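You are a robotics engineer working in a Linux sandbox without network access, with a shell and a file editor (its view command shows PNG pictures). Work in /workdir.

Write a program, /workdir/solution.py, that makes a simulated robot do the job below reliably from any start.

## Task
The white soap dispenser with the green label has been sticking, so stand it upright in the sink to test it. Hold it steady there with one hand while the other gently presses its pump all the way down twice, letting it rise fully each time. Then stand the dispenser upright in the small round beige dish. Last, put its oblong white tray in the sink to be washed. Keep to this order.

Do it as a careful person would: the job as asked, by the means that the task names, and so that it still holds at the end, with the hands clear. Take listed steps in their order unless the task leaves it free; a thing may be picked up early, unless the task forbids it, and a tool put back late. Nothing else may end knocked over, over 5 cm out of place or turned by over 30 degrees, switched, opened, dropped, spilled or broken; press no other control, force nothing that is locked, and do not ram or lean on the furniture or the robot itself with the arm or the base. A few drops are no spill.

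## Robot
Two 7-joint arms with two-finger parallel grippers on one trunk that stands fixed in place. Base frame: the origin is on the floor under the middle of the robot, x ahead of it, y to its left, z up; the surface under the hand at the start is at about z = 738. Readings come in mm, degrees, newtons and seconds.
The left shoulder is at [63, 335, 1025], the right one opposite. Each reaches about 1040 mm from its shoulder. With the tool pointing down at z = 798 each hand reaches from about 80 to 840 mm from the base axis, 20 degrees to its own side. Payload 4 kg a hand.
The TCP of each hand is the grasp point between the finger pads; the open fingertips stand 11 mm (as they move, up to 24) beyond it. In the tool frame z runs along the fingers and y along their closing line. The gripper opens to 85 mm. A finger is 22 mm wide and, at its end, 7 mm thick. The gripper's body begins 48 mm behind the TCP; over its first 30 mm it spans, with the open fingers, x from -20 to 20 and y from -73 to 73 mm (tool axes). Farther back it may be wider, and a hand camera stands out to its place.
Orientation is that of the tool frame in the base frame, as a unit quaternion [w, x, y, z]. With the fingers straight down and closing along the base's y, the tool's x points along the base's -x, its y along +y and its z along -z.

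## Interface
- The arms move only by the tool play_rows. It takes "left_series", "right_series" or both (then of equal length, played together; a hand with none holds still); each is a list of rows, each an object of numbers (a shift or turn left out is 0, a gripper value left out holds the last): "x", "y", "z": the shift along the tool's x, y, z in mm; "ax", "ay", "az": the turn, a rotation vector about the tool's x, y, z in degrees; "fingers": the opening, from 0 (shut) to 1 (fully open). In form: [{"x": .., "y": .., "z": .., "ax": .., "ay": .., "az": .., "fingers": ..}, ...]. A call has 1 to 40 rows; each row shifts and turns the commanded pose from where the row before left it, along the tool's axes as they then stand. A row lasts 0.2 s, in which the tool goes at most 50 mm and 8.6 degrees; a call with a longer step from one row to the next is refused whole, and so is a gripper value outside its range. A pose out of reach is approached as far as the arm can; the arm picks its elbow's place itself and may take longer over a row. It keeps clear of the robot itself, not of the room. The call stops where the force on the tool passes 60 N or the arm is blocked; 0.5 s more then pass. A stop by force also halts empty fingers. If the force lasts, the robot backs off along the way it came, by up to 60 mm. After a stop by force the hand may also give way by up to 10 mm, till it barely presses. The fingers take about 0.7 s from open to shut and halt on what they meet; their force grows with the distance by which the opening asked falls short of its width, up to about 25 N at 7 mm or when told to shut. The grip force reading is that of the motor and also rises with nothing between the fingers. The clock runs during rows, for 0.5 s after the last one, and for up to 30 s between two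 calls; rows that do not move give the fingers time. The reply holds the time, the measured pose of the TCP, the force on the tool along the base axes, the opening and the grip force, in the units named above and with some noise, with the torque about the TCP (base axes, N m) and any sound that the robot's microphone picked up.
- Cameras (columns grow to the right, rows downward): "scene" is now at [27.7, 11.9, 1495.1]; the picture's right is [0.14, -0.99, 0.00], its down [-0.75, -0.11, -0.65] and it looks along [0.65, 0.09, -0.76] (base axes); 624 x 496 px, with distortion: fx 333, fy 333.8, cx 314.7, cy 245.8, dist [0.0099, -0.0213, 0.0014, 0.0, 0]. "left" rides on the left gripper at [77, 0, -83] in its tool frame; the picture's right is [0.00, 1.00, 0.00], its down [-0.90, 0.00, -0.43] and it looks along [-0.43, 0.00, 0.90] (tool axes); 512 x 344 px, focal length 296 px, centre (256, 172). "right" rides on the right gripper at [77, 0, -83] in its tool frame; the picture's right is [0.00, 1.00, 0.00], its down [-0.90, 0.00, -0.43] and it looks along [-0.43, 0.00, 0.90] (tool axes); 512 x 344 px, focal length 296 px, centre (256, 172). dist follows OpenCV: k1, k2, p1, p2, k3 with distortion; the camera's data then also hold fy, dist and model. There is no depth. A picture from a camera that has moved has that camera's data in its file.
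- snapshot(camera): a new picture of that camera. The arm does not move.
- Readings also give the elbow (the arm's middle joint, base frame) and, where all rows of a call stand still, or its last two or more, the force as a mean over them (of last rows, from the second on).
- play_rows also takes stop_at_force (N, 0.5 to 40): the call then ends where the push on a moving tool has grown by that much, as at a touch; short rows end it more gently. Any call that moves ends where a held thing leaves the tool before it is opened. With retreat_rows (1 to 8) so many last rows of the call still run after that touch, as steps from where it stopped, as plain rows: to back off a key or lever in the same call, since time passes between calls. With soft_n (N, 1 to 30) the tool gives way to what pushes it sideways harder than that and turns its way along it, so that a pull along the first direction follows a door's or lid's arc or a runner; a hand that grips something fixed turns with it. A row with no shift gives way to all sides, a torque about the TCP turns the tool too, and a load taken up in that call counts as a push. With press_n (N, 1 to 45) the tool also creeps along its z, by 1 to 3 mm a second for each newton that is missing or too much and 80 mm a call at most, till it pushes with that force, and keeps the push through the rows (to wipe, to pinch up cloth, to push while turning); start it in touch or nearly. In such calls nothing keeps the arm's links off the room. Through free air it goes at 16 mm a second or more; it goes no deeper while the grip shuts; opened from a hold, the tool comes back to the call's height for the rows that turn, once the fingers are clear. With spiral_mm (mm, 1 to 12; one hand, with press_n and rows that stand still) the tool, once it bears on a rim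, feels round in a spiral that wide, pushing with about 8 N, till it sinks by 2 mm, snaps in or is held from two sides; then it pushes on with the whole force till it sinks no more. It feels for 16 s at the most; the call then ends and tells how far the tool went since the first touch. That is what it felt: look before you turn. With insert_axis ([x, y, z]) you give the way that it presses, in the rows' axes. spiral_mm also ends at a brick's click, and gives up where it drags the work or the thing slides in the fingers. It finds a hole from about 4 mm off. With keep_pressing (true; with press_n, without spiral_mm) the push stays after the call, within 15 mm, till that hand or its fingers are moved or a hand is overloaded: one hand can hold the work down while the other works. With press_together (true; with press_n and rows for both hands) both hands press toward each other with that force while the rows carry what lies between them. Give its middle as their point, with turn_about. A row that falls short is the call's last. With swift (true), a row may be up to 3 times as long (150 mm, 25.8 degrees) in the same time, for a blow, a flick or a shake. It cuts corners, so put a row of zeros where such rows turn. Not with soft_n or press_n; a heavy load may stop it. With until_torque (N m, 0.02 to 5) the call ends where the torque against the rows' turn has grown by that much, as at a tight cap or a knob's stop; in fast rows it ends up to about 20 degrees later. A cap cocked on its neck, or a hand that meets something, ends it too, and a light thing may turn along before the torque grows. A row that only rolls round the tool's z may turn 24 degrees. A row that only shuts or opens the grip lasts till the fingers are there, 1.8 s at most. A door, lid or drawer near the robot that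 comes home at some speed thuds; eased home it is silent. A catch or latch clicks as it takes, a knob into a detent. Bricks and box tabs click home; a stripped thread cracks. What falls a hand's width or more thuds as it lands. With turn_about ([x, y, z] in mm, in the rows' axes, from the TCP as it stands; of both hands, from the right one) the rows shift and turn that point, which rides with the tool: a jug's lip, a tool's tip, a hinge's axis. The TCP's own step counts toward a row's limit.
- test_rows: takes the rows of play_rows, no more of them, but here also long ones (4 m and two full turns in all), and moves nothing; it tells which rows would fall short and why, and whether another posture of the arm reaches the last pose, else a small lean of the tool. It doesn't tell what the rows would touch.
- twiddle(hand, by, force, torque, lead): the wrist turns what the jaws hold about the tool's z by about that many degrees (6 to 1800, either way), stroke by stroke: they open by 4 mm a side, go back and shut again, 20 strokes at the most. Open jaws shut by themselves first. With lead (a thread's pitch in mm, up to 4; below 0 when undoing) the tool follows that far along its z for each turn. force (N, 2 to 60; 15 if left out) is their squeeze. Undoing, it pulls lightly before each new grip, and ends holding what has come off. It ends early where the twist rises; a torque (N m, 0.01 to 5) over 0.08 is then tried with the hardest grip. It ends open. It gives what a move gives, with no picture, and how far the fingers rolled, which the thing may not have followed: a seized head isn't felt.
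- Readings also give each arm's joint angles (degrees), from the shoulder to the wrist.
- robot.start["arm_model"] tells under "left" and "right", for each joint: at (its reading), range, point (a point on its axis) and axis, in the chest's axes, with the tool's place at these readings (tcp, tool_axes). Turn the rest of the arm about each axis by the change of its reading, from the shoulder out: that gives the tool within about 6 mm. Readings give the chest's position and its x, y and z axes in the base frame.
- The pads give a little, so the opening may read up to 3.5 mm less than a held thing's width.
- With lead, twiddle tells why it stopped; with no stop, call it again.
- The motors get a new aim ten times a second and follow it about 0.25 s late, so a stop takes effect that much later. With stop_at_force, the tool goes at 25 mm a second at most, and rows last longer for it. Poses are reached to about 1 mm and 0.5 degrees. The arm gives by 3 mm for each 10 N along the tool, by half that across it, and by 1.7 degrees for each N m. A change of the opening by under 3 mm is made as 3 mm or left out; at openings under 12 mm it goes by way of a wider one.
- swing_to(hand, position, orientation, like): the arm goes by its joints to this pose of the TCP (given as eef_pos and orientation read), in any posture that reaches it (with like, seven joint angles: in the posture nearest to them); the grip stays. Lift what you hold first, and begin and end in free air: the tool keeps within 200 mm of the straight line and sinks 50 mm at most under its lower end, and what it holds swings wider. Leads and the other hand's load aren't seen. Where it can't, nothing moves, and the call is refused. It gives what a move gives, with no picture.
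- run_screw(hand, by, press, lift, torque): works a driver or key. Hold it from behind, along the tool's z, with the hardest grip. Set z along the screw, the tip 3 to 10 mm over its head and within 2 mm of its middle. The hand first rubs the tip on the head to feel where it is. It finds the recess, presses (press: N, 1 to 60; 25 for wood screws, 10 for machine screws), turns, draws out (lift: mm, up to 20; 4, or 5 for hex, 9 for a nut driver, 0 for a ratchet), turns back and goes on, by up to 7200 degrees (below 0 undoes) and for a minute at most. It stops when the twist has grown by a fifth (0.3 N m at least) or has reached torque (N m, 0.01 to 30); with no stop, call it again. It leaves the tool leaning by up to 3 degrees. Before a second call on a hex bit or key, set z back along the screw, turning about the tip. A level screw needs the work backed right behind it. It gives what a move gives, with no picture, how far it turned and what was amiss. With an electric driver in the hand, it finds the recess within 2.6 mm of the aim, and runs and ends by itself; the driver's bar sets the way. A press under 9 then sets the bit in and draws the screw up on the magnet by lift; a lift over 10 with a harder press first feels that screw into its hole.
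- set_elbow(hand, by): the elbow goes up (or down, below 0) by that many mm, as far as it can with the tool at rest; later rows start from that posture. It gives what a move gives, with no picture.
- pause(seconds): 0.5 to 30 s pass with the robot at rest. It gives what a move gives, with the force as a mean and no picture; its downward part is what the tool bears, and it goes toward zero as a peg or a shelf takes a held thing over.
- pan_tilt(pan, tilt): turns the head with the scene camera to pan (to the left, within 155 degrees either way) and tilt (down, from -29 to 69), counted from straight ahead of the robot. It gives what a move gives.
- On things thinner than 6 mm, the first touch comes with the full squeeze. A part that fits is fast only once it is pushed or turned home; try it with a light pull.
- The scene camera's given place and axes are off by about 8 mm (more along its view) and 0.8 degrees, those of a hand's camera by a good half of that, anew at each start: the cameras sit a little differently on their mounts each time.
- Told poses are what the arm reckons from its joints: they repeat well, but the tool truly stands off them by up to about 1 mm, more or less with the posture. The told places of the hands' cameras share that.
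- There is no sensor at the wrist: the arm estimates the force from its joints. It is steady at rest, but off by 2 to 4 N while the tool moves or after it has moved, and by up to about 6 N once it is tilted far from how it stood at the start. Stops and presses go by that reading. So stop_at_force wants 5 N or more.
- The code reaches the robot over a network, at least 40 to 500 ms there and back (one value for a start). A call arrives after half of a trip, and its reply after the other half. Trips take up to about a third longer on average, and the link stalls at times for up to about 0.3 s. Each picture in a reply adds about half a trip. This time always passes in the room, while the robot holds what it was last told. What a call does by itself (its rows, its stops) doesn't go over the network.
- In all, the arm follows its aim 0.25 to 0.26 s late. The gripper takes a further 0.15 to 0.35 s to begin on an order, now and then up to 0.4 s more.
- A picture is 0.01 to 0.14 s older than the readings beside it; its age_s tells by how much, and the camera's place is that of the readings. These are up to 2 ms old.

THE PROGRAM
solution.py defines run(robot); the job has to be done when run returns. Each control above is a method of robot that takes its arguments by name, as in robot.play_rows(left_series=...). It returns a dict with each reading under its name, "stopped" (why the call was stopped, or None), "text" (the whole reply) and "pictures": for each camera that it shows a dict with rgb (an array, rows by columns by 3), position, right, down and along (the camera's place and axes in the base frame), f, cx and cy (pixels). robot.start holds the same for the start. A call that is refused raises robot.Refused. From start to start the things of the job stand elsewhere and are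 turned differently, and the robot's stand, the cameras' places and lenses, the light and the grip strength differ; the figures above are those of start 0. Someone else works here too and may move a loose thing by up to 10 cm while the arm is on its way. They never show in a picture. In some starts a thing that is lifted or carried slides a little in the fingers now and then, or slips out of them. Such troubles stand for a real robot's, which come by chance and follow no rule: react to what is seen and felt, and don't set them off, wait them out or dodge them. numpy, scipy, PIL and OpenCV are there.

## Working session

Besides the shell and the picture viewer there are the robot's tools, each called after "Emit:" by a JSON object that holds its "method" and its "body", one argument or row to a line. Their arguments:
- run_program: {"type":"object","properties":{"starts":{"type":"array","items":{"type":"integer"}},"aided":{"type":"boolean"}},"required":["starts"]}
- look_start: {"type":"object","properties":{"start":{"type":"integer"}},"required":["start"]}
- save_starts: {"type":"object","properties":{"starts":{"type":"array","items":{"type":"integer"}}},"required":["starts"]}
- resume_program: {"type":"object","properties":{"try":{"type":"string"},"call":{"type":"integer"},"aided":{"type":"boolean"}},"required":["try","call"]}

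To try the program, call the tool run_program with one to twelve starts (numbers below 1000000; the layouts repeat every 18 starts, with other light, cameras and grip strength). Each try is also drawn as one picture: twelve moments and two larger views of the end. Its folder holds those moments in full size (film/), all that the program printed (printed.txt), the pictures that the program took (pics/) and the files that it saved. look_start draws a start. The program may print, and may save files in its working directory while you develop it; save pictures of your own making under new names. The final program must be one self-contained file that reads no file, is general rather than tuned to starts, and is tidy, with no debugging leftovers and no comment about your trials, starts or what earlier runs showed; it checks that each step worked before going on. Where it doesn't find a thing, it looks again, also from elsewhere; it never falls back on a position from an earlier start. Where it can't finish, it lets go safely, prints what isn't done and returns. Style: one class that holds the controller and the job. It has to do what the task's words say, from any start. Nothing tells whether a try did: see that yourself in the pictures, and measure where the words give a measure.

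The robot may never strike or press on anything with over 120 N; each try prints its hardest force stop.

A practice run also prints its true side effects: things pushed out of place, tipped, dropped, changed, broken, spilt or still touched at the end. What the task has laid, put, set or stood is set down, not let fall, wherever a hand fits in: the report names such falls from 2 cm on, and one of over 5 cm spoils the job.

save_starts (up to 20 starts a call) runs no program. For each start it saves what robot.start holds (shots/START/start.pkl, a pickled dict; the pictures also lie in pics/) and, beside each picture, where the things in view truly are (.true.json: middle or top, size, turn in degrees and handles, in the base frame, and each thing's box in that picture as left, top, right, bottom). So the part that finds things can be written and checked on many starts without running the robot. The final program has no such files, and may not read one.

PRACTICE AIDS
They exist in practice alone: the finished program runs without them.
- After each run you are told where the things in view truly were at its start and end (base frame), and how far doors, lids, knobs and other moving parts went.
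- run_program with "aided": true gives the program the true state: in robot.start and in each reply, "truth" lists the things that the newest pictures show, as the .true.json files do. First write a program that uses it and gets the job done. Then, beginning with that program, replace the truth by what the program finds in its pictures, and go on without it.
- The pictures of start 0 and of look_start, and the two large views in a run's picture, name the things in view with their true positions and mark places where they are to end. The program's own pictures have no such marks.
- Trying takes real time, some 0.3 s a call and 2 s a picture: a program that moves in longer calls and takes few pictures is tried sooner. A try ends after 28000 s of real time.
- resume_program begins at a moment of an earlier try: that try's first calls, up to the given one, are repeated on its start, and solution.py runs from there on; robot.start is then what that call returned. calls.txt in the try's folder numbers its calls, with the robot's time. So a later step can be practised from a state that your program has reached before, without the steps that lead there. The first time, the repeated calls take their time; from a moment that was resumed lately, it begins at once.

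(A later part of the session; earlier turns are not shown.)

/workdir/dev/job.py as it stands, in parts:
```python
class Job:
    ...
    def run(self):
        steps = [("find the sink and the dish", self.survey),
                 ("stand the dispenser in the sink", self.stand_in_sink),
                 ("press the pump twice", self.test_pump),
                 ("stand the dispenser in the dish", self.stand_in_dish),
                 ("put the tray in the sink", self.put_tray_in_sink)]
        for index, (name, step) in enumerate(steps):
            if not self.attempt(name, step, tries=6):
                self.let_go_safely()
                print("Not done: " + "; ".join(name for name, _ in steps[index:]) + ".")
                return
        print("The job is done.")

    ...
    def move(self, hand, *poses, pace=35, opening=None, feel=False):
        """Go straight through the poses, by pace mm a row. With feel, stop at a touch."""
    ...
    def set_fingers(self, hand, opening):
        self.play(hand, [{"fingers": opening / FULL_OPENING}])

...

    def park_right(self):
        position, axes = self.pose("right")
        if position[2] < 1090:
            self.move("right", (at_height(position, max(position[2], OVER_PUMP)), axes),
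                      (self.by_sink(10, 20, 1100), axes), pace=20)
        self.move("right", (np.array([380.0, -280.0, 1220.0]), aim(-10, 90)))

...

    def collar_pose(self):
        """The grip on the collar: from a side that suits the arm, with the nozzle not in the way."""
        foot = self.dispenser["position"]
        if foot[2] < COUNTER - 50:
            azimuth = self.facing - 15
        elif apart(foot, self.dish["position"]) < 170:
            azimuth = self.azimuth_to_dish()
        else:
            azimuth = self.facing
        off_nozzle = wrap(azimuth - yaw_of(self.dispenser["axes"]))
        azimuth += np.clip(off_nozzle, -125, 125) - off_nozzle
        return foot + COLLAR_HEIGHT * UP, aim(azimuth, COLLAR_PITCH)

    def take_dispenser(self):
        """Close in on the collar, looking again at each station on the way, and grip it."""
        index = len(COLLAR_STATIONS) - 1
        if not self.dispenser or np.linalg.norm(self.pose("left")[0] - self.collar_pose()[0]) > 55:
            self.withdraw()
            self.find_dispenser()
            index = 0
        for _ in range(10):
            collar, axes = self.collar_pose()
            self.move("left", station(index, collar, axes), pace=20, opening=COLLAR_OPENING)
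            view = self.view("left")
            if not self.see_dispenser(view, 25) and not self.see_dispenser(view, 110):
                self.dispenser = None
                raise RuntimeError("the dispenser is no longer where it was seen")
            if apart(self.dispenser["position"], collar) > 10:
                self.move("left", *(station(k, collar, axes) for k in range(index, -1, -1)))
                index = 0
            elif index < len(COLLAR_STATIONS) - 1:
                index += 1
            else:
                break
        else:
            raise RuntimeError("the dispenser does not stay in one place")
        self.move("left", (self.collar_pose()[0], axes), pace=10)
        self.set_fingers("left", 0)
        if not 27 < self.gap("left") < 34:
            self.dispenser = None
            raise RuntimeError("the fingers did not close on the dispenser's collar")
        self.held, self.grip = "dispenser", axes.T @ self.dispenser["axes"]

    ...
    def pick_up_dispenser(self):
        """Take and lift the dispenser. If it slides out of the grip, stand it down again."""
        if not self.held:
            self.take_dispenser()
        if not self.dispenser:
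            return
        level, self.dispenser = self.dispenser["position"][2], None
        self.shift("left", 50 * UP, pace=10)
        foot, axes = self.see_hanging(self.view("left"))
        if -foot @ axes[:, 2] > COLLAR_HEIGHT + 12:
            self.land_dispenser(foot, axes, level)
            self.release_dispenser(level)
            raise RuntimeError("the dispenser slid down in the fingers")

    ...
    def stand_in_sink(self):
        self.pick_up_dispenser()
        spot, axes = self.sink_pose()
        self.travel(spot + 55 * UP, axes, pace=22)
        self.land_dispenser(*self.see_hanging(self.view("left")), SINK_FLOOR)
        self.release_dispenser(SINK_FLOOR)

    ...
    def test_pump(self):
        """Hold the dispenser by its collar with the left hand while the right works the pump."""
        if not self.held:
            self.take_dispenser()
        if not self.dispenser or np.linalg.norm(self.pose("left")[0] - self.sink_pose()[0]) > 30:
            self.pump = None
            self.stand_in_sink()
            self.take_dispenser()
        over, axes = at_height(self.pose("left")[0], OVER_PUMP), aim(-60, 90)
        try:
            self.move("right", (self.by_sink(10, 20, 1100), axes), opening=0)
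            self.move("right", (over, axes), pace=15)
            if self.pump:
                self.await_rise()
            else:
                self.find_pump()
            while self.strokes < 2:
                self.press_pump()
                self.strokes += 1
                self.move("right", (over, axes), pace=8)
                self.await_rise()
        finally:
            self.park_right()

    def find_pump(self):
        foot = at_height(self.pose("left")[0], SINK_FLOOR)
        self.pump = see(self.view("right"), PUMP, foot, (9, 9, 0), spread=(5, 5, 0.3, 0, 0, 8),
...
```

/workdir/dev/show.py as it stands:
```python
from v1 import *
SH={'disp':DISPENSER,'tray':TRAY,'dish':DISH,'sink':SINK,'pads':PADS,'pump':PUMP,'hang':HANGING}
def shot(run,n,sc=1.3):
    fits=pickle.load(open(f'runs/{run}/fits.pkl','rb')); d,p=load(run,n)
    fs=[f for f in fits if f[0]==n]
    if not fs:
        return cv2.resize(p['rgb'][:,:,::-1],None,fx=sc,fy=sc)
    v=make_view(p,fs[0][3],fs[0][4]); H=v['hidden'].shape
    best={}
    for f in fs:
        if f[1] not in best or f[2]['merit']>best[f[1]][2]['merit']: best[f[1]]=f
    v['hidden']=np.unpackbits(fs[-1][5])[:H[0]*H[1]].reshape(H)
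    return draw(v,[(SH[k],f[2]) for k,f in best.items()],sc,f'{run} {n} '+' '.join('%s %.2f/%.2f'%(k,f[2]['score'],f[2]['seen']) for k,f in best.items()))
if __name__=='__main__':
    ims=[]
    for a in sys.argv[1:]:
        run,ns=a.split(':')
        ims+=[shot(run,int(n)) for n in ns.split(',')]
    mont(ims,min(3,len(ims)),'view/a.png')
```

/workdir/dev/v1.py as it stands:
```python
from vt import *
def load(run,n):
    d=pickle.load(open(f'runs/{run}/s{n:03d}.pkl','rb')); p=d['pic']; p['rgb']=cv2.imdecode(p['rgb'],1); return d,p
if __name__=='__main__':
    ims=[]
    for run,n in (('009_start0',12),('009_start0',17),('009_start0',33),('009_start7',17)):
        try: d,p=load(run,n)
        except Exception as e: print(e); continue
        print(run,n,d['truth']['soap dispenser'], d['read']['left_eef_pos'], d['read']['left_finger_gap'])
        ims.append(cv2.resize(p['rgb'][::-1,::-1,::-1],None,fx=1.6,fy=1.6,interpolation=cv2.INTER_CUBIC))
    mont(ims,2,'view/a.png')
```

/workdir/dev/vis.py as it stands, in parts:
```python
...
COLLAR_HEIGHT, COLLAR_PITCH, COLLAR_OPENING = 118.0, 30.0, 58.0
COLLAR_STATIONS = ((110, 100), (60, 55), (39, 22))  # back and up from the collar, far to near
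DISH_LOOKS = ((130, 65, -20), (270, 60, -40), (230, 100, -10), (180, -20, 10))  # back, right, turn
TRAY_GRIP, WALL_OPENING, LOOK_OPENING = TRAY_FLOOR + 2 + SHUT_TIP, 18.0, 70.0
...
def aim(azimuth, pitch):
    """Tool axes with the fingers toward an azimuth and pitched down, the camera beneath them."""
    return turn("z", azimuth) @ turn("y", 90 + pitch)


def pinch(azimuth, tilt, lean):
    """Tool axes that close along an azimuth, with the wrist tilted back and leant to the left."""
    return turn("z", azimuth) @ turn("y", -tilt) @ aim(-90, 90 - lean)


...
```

Emit:
{"method": "resume_program", "body": {
  "try": "017_start37",
  "call": 31,
  "aided": true
}}

```text
start 37: the program ran to its end; ended at 184 s after 82 calls; force stops 0; side effects: sink soap is still touched; picture: runs/019_start37/film.png
truly, at the start (base frame, mm): soap dispenser middle [800.0, 75.0, 991.0], turned -90.0 degrees; kitchen sink top [562.0, -160.0, 738.0], turned 0.0 degrees; soap dispenser pump middle [800.0, 85.0, 1081.0], slid to -0.0 (shut 0.0, open 13.0); spoon dish middle [401.0, 488.0, 929.0], turned -82.0 degrees; soap tray middle [800.0, 30.0, 928.0], turned 0.0 degrees; faucet spout middle [733.0, -289.0, 1228.0], turned to 60.0 degrees (shut 0.0, open 60.0)
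truly, at the end (base frame, mm): soap dispenser middle [629.0, -55.0, 807.0], turned -104.0 degrees; kitchen sink top [562.0, -160.0, 738.0], turned 0.0 degrees; soap dispenser pump middle [632.0, -45.0, 896.0], slid to -0.0 (shut 0.0, open 13.0); spoon dish middle [401.0, 488.0, 929.0], turned -82.0 degrees; soap tray middle [800.0, 30.0, 928.0], turned 0.0 degrees; faucet lever middle [790.0, -283.0, 998.0], turned to 0.0 degrees (shut 0.0, open 45.0); faucet spout middle [733.0, -289.0, 1228.0], turned to 60.0 degrees (shut 0.0, open 60.0); left tip-out tray middle [297.0, 88.0, 747.0], turned to -0.0 degrees (shut 0.0, open 40.0)
truly, parts that move: soap dispenser pump slides from 0 (shut) to 13 (open) mm: -0 at the start, -0 to 13 on the way, -0 at the end; faucet spout turns from 0 (shut) to 60 (open) degrees: 60 at the start, 60 to 60 on the way, 60 at the end; faucet lever turns from 0 (shut) to 45 (open) degrees: 0 at the start, 0 to 0 on the way, 0 at the end; sink window left crank turns from 0 (shut) to 720 (open) degrees: 0 at the start, 0 to 0 on the way, 0 at the end; left tip-out tray turns from 0 (shut) to 40 (open) degrees: -0 at the start, -0 to -0 on the way, -0 at the end; right tip-out tray turns from 0 (shut) to 40 (open) degrees: -0 at the start, -0 to -0 on the way, -0 at the end
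(3.5, 1, -15) now 11.6 Rz 915.1 26.2 L [633.7, -58.9, 857.0] 30.4 [629.0, -58.0, 807.0] -105.0 [ 44.  50.  -2. 106. 137.  42.  20.]
(0, 1, -15) now 13.0 Rz 913.6 24.5 L [629.9, -58.0, 857.5] 30.4 [629.0, -58.0, 807.0] -105.0 [ 44.  49.  -2. 107. 137.  42.  20.]
(0, 0, -15) now 13.0 Rz 913.7 25.2 L [629.6, -57.8, 856.6] 30.4 [629.0, -58.0, 807.0] -105.0 [ 44.  50.  -2. 107. 137.  42.  20.]
(0, -2, -15) now 13.0 Rz 913.3 22.1 L [629.5, -57.9, 855.2] 30.4 [629.0, -58.0, 807.0] -105.0 [ 44.  50.  -3. 107. 138.  42.  19.]
(-4, 0, -15) now 13.0 Rz 913.2 24.5 L [626.0, -56.1, 857.0] 30.4 [629.0, -56.0, 807.0] -105.0 [ 44.  49.  -2. 108. 137.  42.  20.]
(-8, 0, -15) now 13.0 Rz 913.3 24.8 L [622.7, -53.6, 859.0] 30.4 [630.0, -55.0, 807.0] -104.0 [ 44.  49.  -3. 109. 137.  43.  19.]
(4, 0, 5) now 13.0 Rz 913.5 24.8 L [632.9, -54.6, 853.8] 30.4 [630.0, -55.0, 807.0] -104.0 [52. 54. -2. 93. 98. 48. 40.]
(7, 2, 5) now 13.0 Rz 913.5 24.2 L [637.2, -54.5, 857.5] 30.4 [631.0, -54.0, 807.0] -104.0 [ 52.  54.  -1.  93. 100.  49.  38.]
(4, 0, -5) now 13.0 Rz 913.2 25.1 L [633.2, -55.3, 856.5] 30.0 [630.0, -55.0, 807.0] -104.0 [ 49.  51.  -1. 101. 117.  43.  29.]
```

```bash
cd /workdir; python3 - <<'E'
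s=open('dev/job.py').read()
def rep(a,b):
    global s
    assert s.count(a)==1,a
    s=s.replace(a,b)
rep('''    def collar_pose(self):
        """The grip on the collar: from a side that suits the arm, with the nozzle not in the way."""
''','''    def collar_pose(self, widest=NOZZLE_ASIDE):
        """The grip on the collar from a side that suits the arm, within widest of the nozzle."""
''')
rep("np.clip(off_nozzle, -125, 125)","np.clip(off_nozzle, -widest, widest)")
rep("    def take_dispenser(self):","    def take_dispenser(self, widest=NOZZLE_ASIDE):")
rep("            collar, axes = self.collar_pose()\n","            collar, axes = self.collar_pose(widest)\n")
rep('''        if not self.held:
            self.take_dispenser()
        if not self.dispenser or np''','''        if not self.held:
            self.take_dispenser(NOZZLE_AHEAD)
        if not self.dispenser or np''')
rep('''            self.stand_in_sink()
            self.take_dispenser()
''','''            self.stand_in_sink()
            self.take_dispenser(NOZZLE_AHEAD)
''')
rep("OVER_PUMP), aim(-60, 90)","OVER_PUMP), aim(self.facing - 80, 90)")
rep('''        finally:
            self.park_right()
''','''        finally:
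            self.park_right()
        self.held = None
        self.set_fingers("left", COLLAR_OPENING)
''')
open('dev/job.py','w').write(s)
s=open('dev/vis.py').read()
rep('''DISH_LOOKS =''','''NOZZLE_ASIDE, NOZZLE_AHEAD = 125, 68  # off the fingers' line: to lift, to leave the pump its stroke
DISH_LOOKS =''')
open('dev/vis.py','w').write(s)
E
cat dev/vis.py dev/job.py dev/dbg.py > solution.py; python3 -c "import solution"; sed -n '/^94 /,/^106 /p' runs/017_start47/log.txt | cut -c1-150
python3 - <<'E'
import cv2,numpy as np
a=[cv2.imread(f'/workdir/runs/017_start{s}/film.png')[600:,:640] for s in (40,43)]
cv2.imwrite('/workdir/view/a.png',np.hstack(a))
E
```

```text
94 play l 3 158.7 [741.5, 36.2, 979.2] F [-0.5, -1.2, 0.3] gap 70.5 q [41, 54, 50, 46, -41, 71, -96]  
95 snap left
   SEE tray 95 [799.6, 30.3, 919.4] tilt 0 yaw 90 score 0.96 seen 0.62 ERR [-0.4, 0.3, 0.4] yaw -0 tilt 0
96 play l 3 161.3 [745.2, 33.8, 970.1] F [-1.6, 0.5, 0.3] gap 18.3 q [41, 55, 49, 46, -41, 70, -96]  
97 play l 9 163.9 [753.9, 33.1, 947.7] F [-1.1, 1.0, 2.4] gap 18.3 q [40, 57, 49, 46, -42, 68, -96]  
98 play l 1 165.3 [753.4, 32.5, 947.9] F [-2.0, 1.0, 2.4] gap 3.9 q [40, 57, 49, 46, -42, 69, -96]  
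99 play l 5 167.2 [753.8, 33.4, 986.7] F [-0.4, -0.7, -1.0] gap 0.0 q [39, 56, 49, 40, -40, 74, -98]  5 (left hand): the held thing left the tool; the
##### Trying to put the tray in the sink: the tray slipped out of the fingers.
100 play l 1 168.8 [753.8, 33.3, 986.7] F [-1.0, -0.7, -1.0] gap 18.0 q [39, 56, 49, 40, -40, 74, -98]  
101 play l 6 170.7 [726.3, 40.4, 1061.0] F [-0.2, 0.3, -1.7] gap 18.0 q [39, 50, 49, 38, -38, 81, -100]  
102 play l 3 172.6 [659.3, 30.1, 1080.6] F [-1.7, -0.1, -1.5] gap 69.9 q [63, 47, 63, 55, -21, 72, -111]  
103 snap left
   SEE tray 103 [791.3, 32.2, 918.4] tilt 0 yaw 92 score 0.97 seen 0.92 ERR [-0.7, -0.8, -0.6] yaw -0 tilt 0
104 play l 4 175.9 [718.6, 40.0, 1031.4] F [-0.8, 0.6, -0.1] gap 69.9 q [40, 51, 48, 42, -36, 79, -102]  
105 snap left
   SEE tray 105 [791.3, 33.0, 919.3] tilt 0 yaw 92 score 0.97 seen 0.69 ERR [-0.7, 0.0, 0.3] yaw -0 tilt 0
106 play l 3 178.2 [734.6, 36.5, 981.4] F [-1.0, 0.7, 0.4] gap 69.9 q [40, 54, 49, 45, -40, 73, -99]  
```

View /workdir/view/a.png

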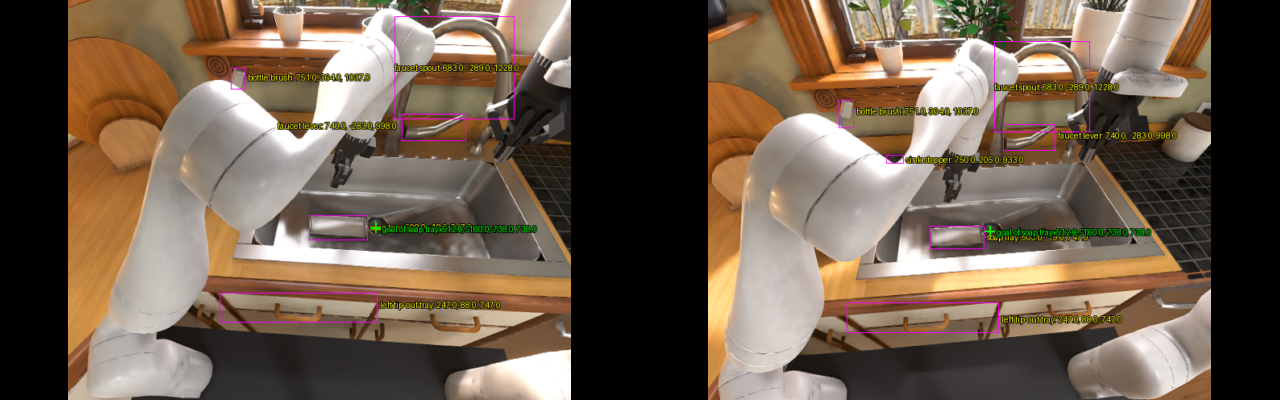

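```bash
cd /workdir; python3 - <<'E'
s=open('dev/job.py').read()
def rep(a,b):
    global s
    assert s.count(a)==1,a
    s=s.replace(a,b)
rep('''self.put_tray_in_sink)]''','''self.put_tray_in_sink),
                 ("take the left hand clear", self.park_left)]''')
rep('''    def park_right(self):''','''    def park_left(self):
        self.move("left", (np.array([330.0, 120.0, 1220.0]), pinch(0, 0, 0)))

    def park_right(self):''')
open('dev/job.py','w').write(s)
E
cat dev/vis.py dev/job.py dev/dbg.py > solution.py; python3 -c "import solution"
```

```text
(no output)
```

Emit:
{"method": "run_program", "body": {
  "starts": [37,40,43,44,42,9],
  "aided": true
}}

```text
start 37: the program ran to its end; ended at 201 s after 120 calls; force stops 0; side effects: none; picture: runs/020_start37/film.png
truly, at the start (base frame, mm): soap dispenser middle [800.0, 75.0, 991.0], turned -90.0 degrees; kitchen sink top [562.0, -160.0, 738.0], turned 0.0 degrees; soap dispenser pump middle [800.0, 85.0, 1081.0], slid to -0.0 (shut 0.0, open 13.0); spoon dish middle [401.0, 488.0, 929.0], turned -82.0 degrees; soap tray middle [800.0, 30.0, 928.0], turned 0.0 degrees; faucet spout middle [733.0, -289.0, 1228.0], turned to 60.0 degrees (shut 0.0, open 60.0)
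truly, at the end (base frame, mm): soap dispenser middle [403.0, 486.0, 990.0], turned -20.0 degrees; kitchen sink top [562.0, -160.0, 738.0], turned 0.0 degrees; soap dispenser pump middle [394.0, 489.0, 1079.0], slid to -0.0 (shut 0.0, open 13.0); spoon dish middle [401.0, 488.0, 929.0], turned -82.0 degrees; soap tray middle [556.0, -4.0, 747.0], turned -1.0 degrees; faucet spout middle [733.0, -289.0, 1228.0], turned to 60.0 degrees (shut 0.0, open 60.0)
truly, parts that move: soap dispenser pump slides from 0 (shut) to 13 (open) mm: -0 at the start, -0 to 13 on the way, -0 at the end; faucet spout turns from 0 (shut) to 60 (open) degrees: 60 at the start, 60 to 60 on the way, 60 at the end; faucet lever turns from 0 (shut) to 45 (open) degrees: 0 at the start, 0 to 0 on the way, 0 at the end; sink window left crank turns from 0 (shut) to 720 (open) degrees: 0 at the start, 0 to 0 on the way, 0 at the end; left tip-out tray turns from 0 (shut) to 40 (open) degrees: -0 at the start, -0 to -0 on the way, -0 at the end; right tip-out tray turns from 0 (shut) to 40 (open) degrees: -0 at the start, -0 to -0 on the way, -0 at the end
23 Trying to stand the dispenser in the sink: the dispenser slid down in the fingers.
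120 The job is done.

start 40: the program ran to its end; ended at 205 s after 110 calls; force stops 0; side effects: none; picture: runs/020_start40/film.png
truly, at the start (base frame, mm): soap dispenser middle [743.0, -65.0, 991.0], turned 102.0 degrees; kitchen sink top [512.0, -160.0, 738.0], turned 0.0 degrees; soap dispenser pump middle [745.0, -75.0, 1081.0], slid to -0.0 (shut 0.0, open 13.0); spoon dish middle [466.0, 431.0, 929.0], turned -78.0 degrees; soap tray middle [734.0, -21.0, 928.0], turned -168.0 degrees; faucet spout middle [683.0, -289.0, 1228.0], turned to 60.0 degrees (shut 0.0, open 60.0); dish brush middle [695.0, 376.0, 1039.0], turned -135.0 degrees
truly, at the end (base frame, mm): soap dispenser middle [467.0, 433.0, 990.0], turned 170.0 degrees; kitchen sink top [512.0, -160.0, 738.0], turned 0.0 degrees; soap dispenser pump middle [477.0, 431.0, 1079.0], slid to -0.0 (shut 0.0, open 13.0); spoon dish middle [466.0, 431.0, 929.0], turned -78.0 degrees; soap tray middle [510.0, -16.0, 747.0], turned 179.0 degrees; faucet spout middle [683.0, -289.0, 1228.0], turned to 60.0 degrees (shut 0.0, open 60.0); faucet lever middle [740.0, -283.0, 998.0], turned to 0.0 degrees (shut 0.0, open 45.0); dish brush middle [695.0, 376.0, 1039.0], turned -135.0 degrees
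truly, parts that move: soap dispenser pump slides from 0 (shut) to 13 (open) mm: -0 at the start, -0 to 13 on the way, -0 at the end; faucet spout turns from 0 (shut) to 60 (open) degrees: 60 at the start, 60 to 60 on the way, 60 at the end; faucet lever turns from 0 (shut) to 45 (open) degrees: 0 at the start, 0 to 0 on the way, 0 at the end; sink window left crank turns from 0 (shut) to 720 (open) degrees: 0 at the start, 0 to 0 on the way, 0 at the end; left tip-out tray turns from 0 (shut) to 40 (open) degrees: -0 at the start, -0 to -0 on the way, -0 at the end; right tip-out tray turns from 0 (shut) to 40 (open) degrees: -0 at the start, -0 to -0 on the way, -0 at the end
110 The job is done.

start 43: the program ran to its end; ended at 189 s after 105 calls; force stops 0; side effects: none; picture: runs/020_start43/film.png
truly, at the start (base frame, mm): soap dispenser middle [735.0, -32.0, 991.0], turned 90.0 degrees; kitchen sink top [512.0, -160.0, 738.0], turned 0.0 degrees; soap dispenser pump middle [735.0, -42.0, 1081.0], slid to -0.0 (shut 0.0, open 13.0); spoon dish middle [422.0, 324.0, 929.0], turned -77.0 degrees; soap tray middle [735.0, 13.0, 928.0], turned -180.0 degrees; faucet spout middle [683.0, -289.0, 1228.0], turned to 60.0 degrees (shut 0.0, open 60.0)
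truly, at the end (base frame, mm): soap dispenser middle [422.0, 323.0, 990.0], turned 159.0 degrees; kitchen sink top [512.0, -160.0, 738.0], turned 0.0 degrees; soap dispenser pump middle [431.0, 319.0, 1079.0], slid to -0.0 (shut 0.0, open 13.0); spoon dish middle [422.0, 324.0, 929.0], turned -77.0 degrees; soap tray middle [502.0, -21.0, 747.0], turned 180.0 degrees; faucet spout middle [683.0, -289.0, 1228.0], turned to 60.0 degrees (shut 0.0, open 60.0); faucet lever middle [740.0, -283.0, 998.0], turned to 0.0 degrees (shut 0.0, open 45.0); dish brush middle [695.0, 376.0, 1039.0], turned -135.0 degrees
truly, parts that move: soap dispenser pump slides from 0 (shut) to 13 (open) mm: -0 at the start, -0 to 13 on the way, -0 at the end; faucet spout turns from 0 (shut) to 60 (open) degrees: 60 at the start, 60 to 60 on the way, 60 at the end; faucet lever turns from 0 (shut) to 45 (open) degrees: 0 at the start, 0 to 0 on the way, 0 at the end; sink window left crank turns from 0 (shut) to 720 (open) degrees: 0 at the start, 0 to 0 on the way, 0 at the end; left tip-out tray turns from 0 (shut) to 40 (open) degrees: -0 at the start, -0 to -0 on the way, -0 at the end; right tip-out tray turns from 0 (shut) to 40 (open) degrees: -0 at the start, -0 to -0 on the way, -0 at the end
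105 The job is done.

start 44: the program ran to its end; ended at 234 s after 172 calls; force stops 0; side effects: none; picture: runs/020_start44/film.png
truly, at the start (base frame, mm): soap dispenser middle [790.0, -89.0, 991.0], turned 85.0 degrees; kitchen sink top [562.0, -160.0, 738.0], turned 0.0 degrees; soap dispenser pump middle [789.0, -99.0, 1081.0], slid to -0.0 (shut 0.0, open 13.0); spoon dish middle [371.0, 371.0, 929.0], turned -78.0 degrees; soap tray middle [794.0, -44.0, 928.0], turned 175.0 degrees; faucet spout middle [733.0, -289.0, 1228.0], turned to 60.0 degrees (shut 0.0, open 60.0)
truly, at the end (base frame, mm): soap dispenser middle [634.0, -69.0, 807.0], turned 100.0 degrees; kitchen sink top [562.0, -160.0, 738.0], turned 0.0 degrees; soap dispenser pump middle [635.0, -79.0, 896.0], slid to -0.0 (shut 0.0, open 13.0); spoon dish middle [371.0, 371.0, 929.0], turned -78.0 degrees; soap tray middle [794.0, -44.0, 928.0], turned 175.0 degrees; faucet lever middle [790.0, -283.0, 998.0], turned to 0.0 degrees (shut 0.0, open 45.0); sink stopper middle [800.0, 205.0, 933.0], turned 0.0 degrees; faucet spout middle [733.0, -289.0, 1228.0], turned to 60.0 degrees (shut 0.0, open 60.0); left tip-out tray middle [297.0, 88.0, 747.0], turned to -0.0 degrees (shut 0.0, open 40.0); right tip-out tray middle [297.0, -346.0, 747.0], turned to -0.0 degrees (shut 0.0, open 40.0)
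truly, parts that move: soap dispenser pump slides from 0 (shut) to 13 (open) mm: -0 at the start, -0 to 13 on the way, -0 at the end; faucet spout turns from 0 (shut) to 60 (open) degrees: 60 at the start, 60 to 60 on the way, 60 at the end; faucet lever turns from 0 (shut) to 45 (open) degrees: 0 at the start, 0 to 0 on the way, 0 at the end; sink window left crank turns from 0 (shut) to 720 (open) degrees: 0 at the start, 0 to 0 on the way, 0 at the end; left tip-out tray turns from 0 (shut) to 40 (open) degrees: -0 at the start, -0 to -0 on the way, -0 at the end; right tip-out tray turns from 0 (shut) to 40 (open) degrees: -0 at the start, -0 to -0 on the way, -0 at the end
33 Trying to press the pump twice: the pump's head was not seen.
38 Trying to press the pump twice: the pump's head was not seen.
43 Trying to press the pump twice: the pump's head was not seen.
48 Trying to press the pump twice: the pump's head was not seen.
102 Trying to press the pump twice: the pump was not seen to rise fully.
167 Trying to press the pump twice: the pump was not seen to rise fully.
172 Not done: press the pump twice; stand the dispenser in the dish; put the tray in the sink; take the left hand clear.

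start 42: the program ran to its end; ended at 211 s after 109 calls; force stops 0; side effects: none; picture: runs/020_start42/film.png
truly, at the start (base frame, mm): soap dispenser middle [800.0, 75.0, 991.0], turned -90.0 degrees; kitchen sink top [562.0, -160.0, 738.0], turned 0.0 degrees; soap dispenser pump middle [800.0, 85.0, 1081.0], slid to -0.0 (shut 0.0, open 13.0); spoon dish middle [502.0, 617.0, 929.0], turned -103.0 degrees; soap tray middle [800.0, 30.0, 928.0], turned 0.0 degrees; faucet spout middle [733.0, -289.0, 1228.0], turned to 60.0 degrees (shut 0.0, open 60.0)
truly, at the end (base frame, mm): soap dispenser middle [503.0, 618.0, 990.0], turned -24.0 degrees; kitchen sink top [562.0, -160.0, 738.0], turned 0.0 degrees; spoon dish middle [502.0, 617.0, 929.0], turned -103.0 degrees; soap tray middle [551.0, -9.0, 747.0], turned 0.0 degrees; faucet spout middle [733.0, -289.0, 1228.0], turned to 60.0 degrees (shut 0.0, open 60.0)
truly, parts that move: soap dispenser pump slides from 0 (shut) to 13 (open) mm: -0 at the start, -0 to 13 on the way, -0 at the end; faucet spout turns from 0 (shut) to 60 (open) degrees: 60 at the start, 60 to 60 on the way, 60 at the end; faucet lever turns from 0 (shut) to 45 (open) degrees: 0 at the start, 0 to 0 on the way, 0 at the end; sink window left crank turns from 0 (shut) to 720 (open) degrees: 0 at the start, 0 to 0 on the way, 0 at the end; left tip-out tray turns from 0 (shut) to 40 (open) degrees: -0 at the start, -0 to -0 on the way, -0 at the end; right tip-out tray turns from 0 (shut) to 40 (open) degrees: -0 at the start, -0 to -0 on the way, -0 at the end
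109 The job is done.

start 9: the program ran to its end; ended at 230 s after 128 calls; force stops 0; side effects: none; picture: runs/020_start9/film.png
truly, at the start (base frame, mm): soap dispenser middle [800.0, 75.0, 991.0], turned -90.0 degrees; kitchen sink top [562.0, -160.0, 738.0], turned 0.0 degrees; soap dispenser pump middle [800.0, 85.0, 1081.0], slid to -0.0 (shut 0.0, open 13.0); spoon dish middle [380.0, 500.0, 929.0], turned -147.0 degrees; soap tray middle [800.0, 30.0, 928.0], turned 0.0 degrees; faucet spout middle [733.0, -289.0, 1228.0], turned to 60.0 degrees (shut 0.0, open 60.0)
truly, at the end (base frame, mm): soap dispenser middle [382.0, 503.0, 990.0], turned -5.0 degrees; kitchen sink top [562.0, -160.0, 738.0], turned 0.0 degrees; soap dispenser pump middle [372.0, 504.0, 1079.0], slid to -0.0 (shut 0.0, open 13.0); spoon dish middle [380.0, 500.0, 929.0], turned -147.0 degrees; soap tray middle [800.0, 30.0, 928.0], turned 0.0 degrees; dish brush middle [745.0, 376.0, 1039.0], turned -135.0 degrees; faucet spout middle [733.0, -289.0, 1228.0], turned to 60.0 degrees (shut 0.0, open 60.0); bottle brush middle [801.0, 364.0, 1037.0], turned 41.0 degrees; stoneware crock middle [775.0, 390.0, 986.0], turned 0.0 degrees; pothos cutting middle [875.0, 141.0, 1340.0], turned 0.0 degrees; left tip-out tray middle [297.0, 88.0, 747.0], turned to -0.0 degrees (shut 0.0, open 40.0)
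truly, parts that move: soap dispenser pump slides from 0 (shut) to 13 (open) mm: -0 at the start, -0 to 13 on the way, -0 at the end; faucet spout turns from 0 (shut) to 60 (open) degrees: 60 at the start, 60 to 60 on the way, 60 at the end; faucet lever turns from 0 (shut) to 45 (open) degrees: 0 at the start, 0 to 0 on the way, 0 at the end; sink window left crank turns from 0 (shut) to 720 (open) degrees: 0 at the start, 0 to 0 on the way, 0 at the end; left tip-out tray turns from 0 (shut) to 40 (open) degrees: -0 at the start, -0 to -0 on the way, -0 at the end; right tip-out tray turns from 0 (shut) to 40 (open) degrees: -0 at the start, -0 to -0 on the way, -0 at the end
26 Trying to press the pump twice: the dispenser is no longer where it was seen.
36 Trying to press the pump twice: the dispenser is no longer where it was seen.
113 Trying to put the tray in the sink: the left hand fell short of its goal.
115 Trying to put the tray in the sink: the left hand fell short of its goal.
117 Trying to put the tray in the sink: the left hand fell short of its goal.
119 Trying to put the tray in the sink: the left hand fell short of its goal.
121 Trying to put the tray in the sink: the left hand fell short of its goal.
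123 Trying to put the tray in the sink: the left hand fell short of its goal.
126 Trying to take the left hand clear: the left hand fell short of its goal.
128 Trying to take the left hand clear: the left hand fell short of its goal.
128 Not done: put the tray in the sink; take the left hand clear.
```

```bash
cd /workdir; python3 dev/summ.py 020 | cut -c1-200; sed -n '/^17 /,/^47 /p' runs/020_start9/log.txt | cut -c1-150; echo ...; sed -n '/^98 /,/^116 /p' runs/020_start9/log.txt | cut -c1-150; echo; grep "SEE pump" runs/020_start44/log.txt | head -9 | cut -c1-130; python3 dev/show.py 020_start44:31,51 020_start43:31 020_start9:24,26,36
```

```text
020_start37 sink [545.2, -158.9, 737.4] | pads 0.92 sink 0.75 dish 0.87 disp 0.83 held 0.89 pump 0.83 tray 0.92 | maxerr disp 5 held 4 dish 2 tray 4
    q [28, 1, -4, 41, -52, 11, -116] [95, 57, 71, 125, 140, 107, 114] press [(12, 913.3, 24), (13, 913.4, 23)] ['sink: the dispenser slid down in the fingers.']
020_start40 sink [501.4, -168.1, 742.8] | pads 0.92 sink 0.70 dish 0.93 disp 0.83 held 0.91 pump 0.74 tray 0.92 | maxerr disp 4 held 2 dish 1 tray 1
    q [18, 5, -27, 40, -32, 32, -123] [72, 54, 50, 123, 167, 106, 104] press [(14, 913.3, 30), (14, 913.4, 29)] []
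020_start42 sink [545.4, -158.6, 744.5] | pads 0.94 sink 0.74 dish 0.90 disp 0.71 held 0.79 pump 0.85 tray 0.93 | maxerr disp 2 held 2 dish 1 tray 2
    q [38, 5, 14, 41, -75, -32, -101] [102, 76, 99, 118, 56, 111, 117] press [(13, 913.7, 29), (13, 913.8, 27)] []
020_start43 sink [493.7, -170.1, 747.8] | pads 0.90 sink 0.76 dish 0.89 disp 0.78 held 0.84 pump 0.72 tray 0.88 | maxerr disp 2 held 1 dish 2 tray 2
    q [15, 5, -29, 40, -14, 29, -134] [61, 51, 30, 124, 173, 106, 105] press [(11, 913.7, 26), (12, 913.5, 27)] []
020_start44 sink [549.6, -168.6, 747.0] | pads 0.94 sink 0.72 dish 0.99 disp 0.81 held 0.92 pump 0.63 | maxerr disp 2 held 0
    q [-1, 19, -47, 53, 46, 34, 22] [49, 61, 3, 114, 174, 62, 111] press [(16, 913.8, 39), (16, 913.9, 39)] ["the pump twice: the pump's head was not seen.", "the pump twice: the pump's head was not s
020_start9 sink [577.9, -146.7, 737.2] | pads 0.91 sink 0.77 dish 0.83 disp 0.66 held 0.85 pump 0.89 | maxerr disp 3 held 2 dish 2
    q [17, 19, -28, 54, 13, -118, -176] [90, 80, 134, 128, 154, 81, 145] press [(14, 913.6, 27), (13, 913.7, 26)] ['the dispenser is no longer where it was seen.', 'the dispenser is no longer where it
17 play l 19 31.5 [664.4, -48.2, 910.6] F [1.9, 0.5, -0.6] gap 30.2 q [40, 44, -2, 103, 135, 33, 28]  
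18 snap left
   SEE hang 18 [665.1, -48.8, 910.6] tilt 3 yaw 80 score 0.87 seen 0.35 ERR [-1.1, 0.7, -0.4] yaw 5 tilt 0 slid -0
19 play l 22 38.1 [665.0, -49.2, 856.4] F [-0.4, 0.2, 2.9] gap 30.2 q [39, 51, -4, 103, 141, 39, 22]  22 (left hand): the force on the tool changed by
20 play l 1 39.4 [664.7, -48.4, 856.5] F [0.2, 1.2, 2.1] gap 42.5 q [39, 50, -4, 103, 141, 38, 22]  
21 play l 1 40.5 [664.7, -49.6, 855.2] F [-1.4, -0.8, 0.8] gap 42.5 q [39, 51, -4, 103, 142, 39, 21]  
22 play l 1 42.0 [664.7, -49.6, 855.3] F [-1.6, -0.8, 0.8] gap 58.3 q [39, 51, -4, 103, 142, 39, 21]  
23 play l 5 44.0 [627.3, -38.1, 878.4] F [0.1, 0.6, 0.9] gap 58.3 q [40, 46, -5, 111, 140, 42, 21]  
24 snap left
   SEE disp 24 [664.7, -48.8, 738.8] tilt 0 yaw 78 score 0.78 seen 0.75 ERR [-0.3, 1.2, 0.8] yaw 3 tilt 0
25 play l 4 46.8 [626.4, -55.3, 878.6] F [-1.3, 1.3, 3.4] gap 58.3 q [53, 53, -3, 89, 90, 54, 45]  
26 snap left
   SEE disp 26 [663.8, -49.2, 738.6] tilt 0 yaw 74 score 0.66 seen 0.77 ERR [-1.2, 0.8, 0.6] yaw -1 tilt 0
   SEE disp 26 [663.8, -49.2, 738.6] tilt 0 yaw 74 score 0.66 seen 0.77 ERR [-1.2, 0.8, 0.6] yaw -1 tilt 0
##### Trying to press the pump twice: the dispenser is no longer where it was seen.
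27 play l 1 51.2 [626.8, -55.3, 879.0] F [-0.9, 1.3, 3.3] gap 58.3 q [53, 53, -3, 89, 90, 54, 45]  
28 play l 6 53.5 [566.8, -66.4, 933.9] F [-1.2, -0.6, 2.6] gap 58.3 q [57, 45, -6, 94, 84, 59, 49]  
29 play l 14 57.2 [580.8, 53.2, 1059.8] F [0.0, -0.9, 1.2] gap 58.3 q [17, 36, -28, 59, 22, 81, 139]  
30 snap left
   SEE disp 30 [664.2, -48.9, 738.1] tilt 0 yaw 74 score 0.85 seen 1.00 ERR [-0.8, 1.1, 0.1] yaw -1 tilt 0
31 play l 8 62.1 [555.3, -60.3, 955.8] F [-0.2, 1.8, 2.7] gap 58.3 q [77, 42, 25, 99, 73, 40, 54]  
32 snap left
   SEE disp 32 [664.8, -48.6, 738.8] tilt 0 yaw 74 score 0.82 seen 0.66 ERR [-0.2, 1.4, 0.8] yaw -1 tilt 0
33 play l 4 65.2 [605.3, -54.7, 911.7] F [-1.3, -1.2, 2.1] gap 58.3 q [72, 48, 27, 96, 78, 33, 48]  
34 snap left
   SEE disp 34 [668.3, -48.0, 738.3] tilt 0 yaw 77 score 0.71 seen 0.72 ERR [3.3, 2.0, 0.3] yaw 2 tilt 0
35 play l 3 68.0 [629.4, -55.2, 877.7] F [-1.6, -0.3, 3.0] gap 58.3 q [70, 54, 26, 91, 76, 34, 48]  
36 snap left
   SEE disp 36 [664.6, -48.6, 739.1] tilt 0 yaw 72 score 0.67 seen 0.76 ERR [-0.4, 1.4, 1.1] yaw -3 tilt 0
   SEE disp 36 [664.6, -48.6, 739.1] tilt 0 yaw 72 score 0.67 seen 0.76 ERR [-0.4, 1.4, 1.1] yaw -3 tilt 0
##### Trying to press the pump twice: the dispenser is no longer where it was seen.
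37 play l 1 72.6 [629.5, -54.9, 878.1] F [-0.5, 0.3, 2.7] gap 58.3 q [70, 54, 26, 91, 76, 34, 48]  
38 play l 6 74.9 [569.6, -64.7, 932.6] F [0.0, -1.7, 2.0] gap 58.3 q [75, 46, 23, 95, 71, 41, 53]  
39 play l 14 78.6 [581.3, 53.6, 1060.7] F [-0.8, 0.7, 1.8] gap 58.3 q [24, 34, -12, 59, 13, 80, 145]  
40 snap left
   SEE disp 40 [663.7, -49.1, 738.3] tilt 0 yaw 73 score 0.83 seen 1.00 ERR [-1.3, 0.9, 0.3] yaw -2 tilt 0
41 play l 8 83.0 [553.0, -60.2, 955.6] F [0.2, 1.3, 1.0] gap 58.3 q [90, 46, 46, 101, 58, 26, 63]  
42 snap left
   SEE disp 42 [665.2, -48.5, 738.8] tilt 0 yaw 74 score 0.76 seen 0.68 ERR [0.2, 1.5, 0.8] yaw -1 tilt 0
43 play l 4 85.8 [606.4, -54.0, 912.2] F [1.0, 0.3, 1.4] gap 58.3 q [83, 54, 46, 97, 59, 20, 60]  
44 snap left
   SEE disp 44 [668.1, -48.0, 738.6] tilt 0 yaw 77 score 0.74 seen 0.71 ERR [3.1, 2.0, 0.6] yaw 2 tilt 0
45 play l 3 88.3 [629.8, -53.2, 878.9] F [0.1, 1.1, 3.1] gap 58.3 q [80, 60, 44, 92, 57, 22, 58]  
46 snap left
   SEE disp 46 [664.7, -48.4, 739.3] tilt 0 yaw 73 score 0.69 seen 0.75 ERR [-0.3, 1.6, 1.3] yaw -2 tilt 0
47 play l 5 91.3 [665.1, -49.3, 856.5] F [0.7, 0.8, 1.9] gap 58.3 q [75, 63, 43, 87, 57, 20, 59]  
...
98 play l 32 179.9 [437.3, 369.0, 1098.2] F [0.3, 0.2, -2.3] gap 30.2 q [83, 62, 128, 112, 144, -64, -15]  
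99 snap left
   SEE hang 99 [437.7, 369.1, 1098.5] tilt 16 yaw 152 score 0.85 seen 0.36 ERR [-1.1, -0.4, 1.4] yaw -0 tilt 14 slid -0
   SEE dish 99 [379.2, 499.1, 914.7] tilt 0 yaw 0 score 0.83 seen 0.54 ERR [-0.8, -0.9, -0.3] yaw -33 tilt 0
100 play l 8 184.1 [378.5, 499.4, 1099.3] F [0.5, 0.3, -1.3] gap 30.2 q [68, 72, 128, 121, 146, -53, -20]  
101 snap left
   SEE hang 101 [379.3, 500.2, 1099.4] tilt 2 yaw 173 score 0.87 seen 0.35 ERR [-0.7, -0.6, 0.4] yaw -1 tilt 1 slid -0
102 play l 1 186.6 [380.6, 502.1, 1100.4] F [-0.7, -0.7, -1.9] gap 30.2 q [68, 72, 128, 121, 146, -52, -20]  
103 play l 24 192.1 [381.4, 503.6, 1040.4] F [0.2, 0.1, 2.1] gap 30.2 q [68, 76, 121, 127, 139, -47, -21]  23 (left hand): the force on the tool chang
104 snap left
   SEE hang 104 [382.0, 504.9, 1040.1] tilt 2 yaw 174 score 0.90 seen 0.36 ERR [-0.5, 0.2, 0.1] yaw 0 tilt 0 slid 0
   SEE dish 104 [379.3, 498.2, 914.5] tilt 0 yaw 0 score 0.85 seen 0.12 ERR [-0.7, -1.8, -0.5] yaw -33 tilt 0
105 play l 1 194.9 [381.4, 503.5, 1040.3] F [0.5, -0.5, 2.5] gap 42.5 q [68, 76, 121, 127, 139, -47, -21]  
106 play l 1 196.0 [381.3, 503.3, 1039.0] F [1.1, 0.1, 1.9] gap 42.5 q [68, 76, 121, 128, 139, -47, -21]  
107 play l 1 197.5 [381.3, 503.3, 1039.0] F [1.2, 0.0, 1.8] gap 58.3 q [68, 76, 121, 128, 139, -47, -21]  
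108 play l 5 199.5 [376.8, 464.2, 1061.0] F [0.6, -0.6, 1.5] gap 58.3 q [72, 78, 126, 124, 144, -55, -25]  
109 snap left
   SEE disp 109 [381.1, 503.4, 922.0] tilt 0 yaw 172 score 0.88 seen 0.74 ERR [-0.9, 0.4, 1.0] yaw -3 tilt 0
110 play l 8 203.2 [367.7, 394.8, 1139.4] F [-0.5, 1.1, 1.5] gap 58.3 q [75, 60, 134, 103, 154, -83, -27]  
111 snap left
   SEE disp 111 [381.2, 502.2, 922.4] tilt 0 yaw 175 score 0.95 seen 1.00 ERR [-0.8, -0.8, 1.4] yaw 0 tilt 0
   SEE dish 111 [379.6, 498.2, 914.6] tilt 0 yaw 0 score 0.87 seen 0.73 ERR [-0.4, -1.8, -0.4] yaw -33 tilt 0
112 play l 36 210.4 [541.4, 114.7, 1080.3] F [-1.9, 0.8, -0.4] gap 58.3 q [52, 53, 94, 55, 120, -118, -175]  
113 play l 13 212.1 [542.8, 114.7, 1079.8] F [-0.9, 0.8, -0.3] gap 70.6 q [52, 54, 96, 56, 118, -118, -176]  
##### Trying to put the tray in the sink: the left hand fell short of its goal.
114 play l 1 213.9 [542.8, 114.7, 1080.0] F [-0.9, 0.6, -0.2] gap 18.0 q [52, 54, 96, 56, 118, -118, -176]  
115 play l 6 215.0 [542.4, 116.4, 1085.1] F [-1.1, 0.9, -0.7] gap 18.0 q [53, 53, 96, 56, 119, -118, -175]  
##### Trying to put the tray in the sink: the left hand fell short of its goal.
116 play l 1 216.1 [542.5, 116.5, 1085.0] F [-0.7, 0.7, -0.6] gap 18.0 q [53, 53, 96, 56, 119, -118, -175]  

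   SEE pump 31 [638.5, -63.9, 738.0] tilt 0 yaw -119 score 0.63 seen 0.66 ERR [3.5, 6.1, 0.0] yaw -9 tilt 0
   SEE pump 36 [638.9, -63.6, 738.0] tilt 0 yaw -120 score 0.66 seen 0.65 ERR [3.9, 6.4, -0.0] yaw -10 tilt 0
   SEE pump 41 [638.9, -63.9, 738.0] tilt 0 yaw -119 score 0.64 seen 0.64 ERR [3.9, 6.1, -0.0] yaw -9 tilt 0
   SEE pump 46 [636.0, -68.3, 738.0] tilt 0 yaw -114 score 0.68 seen 0.55 ERR [1.0, 1.7, 0.0] yaw -4 tilt 0
   SEE pump 51 [634.8, -76.5, 738.0] tilt 0 yaw -118 score 0.76 seen 0.45 ERR [-0.2, -6.5, 0.0] yaw -8 tilt 0
   SEE pump 72 [634.8, -76.5, 737.7] tilt 0 yaw -117 score 0.77 seen 0.44 ERR [-0.2, -6.5, -0.3] yaw -7 tilt 0
   SEE pump 74 [634.8, -76.5, 737.8] tilt 0 yaw -117 score 0.78 seen 0.43 ERR [-0.2, -6.5, -0.2] yaw -7 tilt 0
   SEE pump 76 [634.8, -76.5, 737.6] tilt 0 yaw -117 score 0.77 seen 0.45 ERR [-0.2, -6.5, -0.4] yaw -7 tilt 0
   SEE pump 78 [634.8, -76.5, 737.8] tilt 0 yaw -117 score 0.77 seen 0.43 ERR [-0.2, -6.5, -0.2] yaw -7 tilt 0
```

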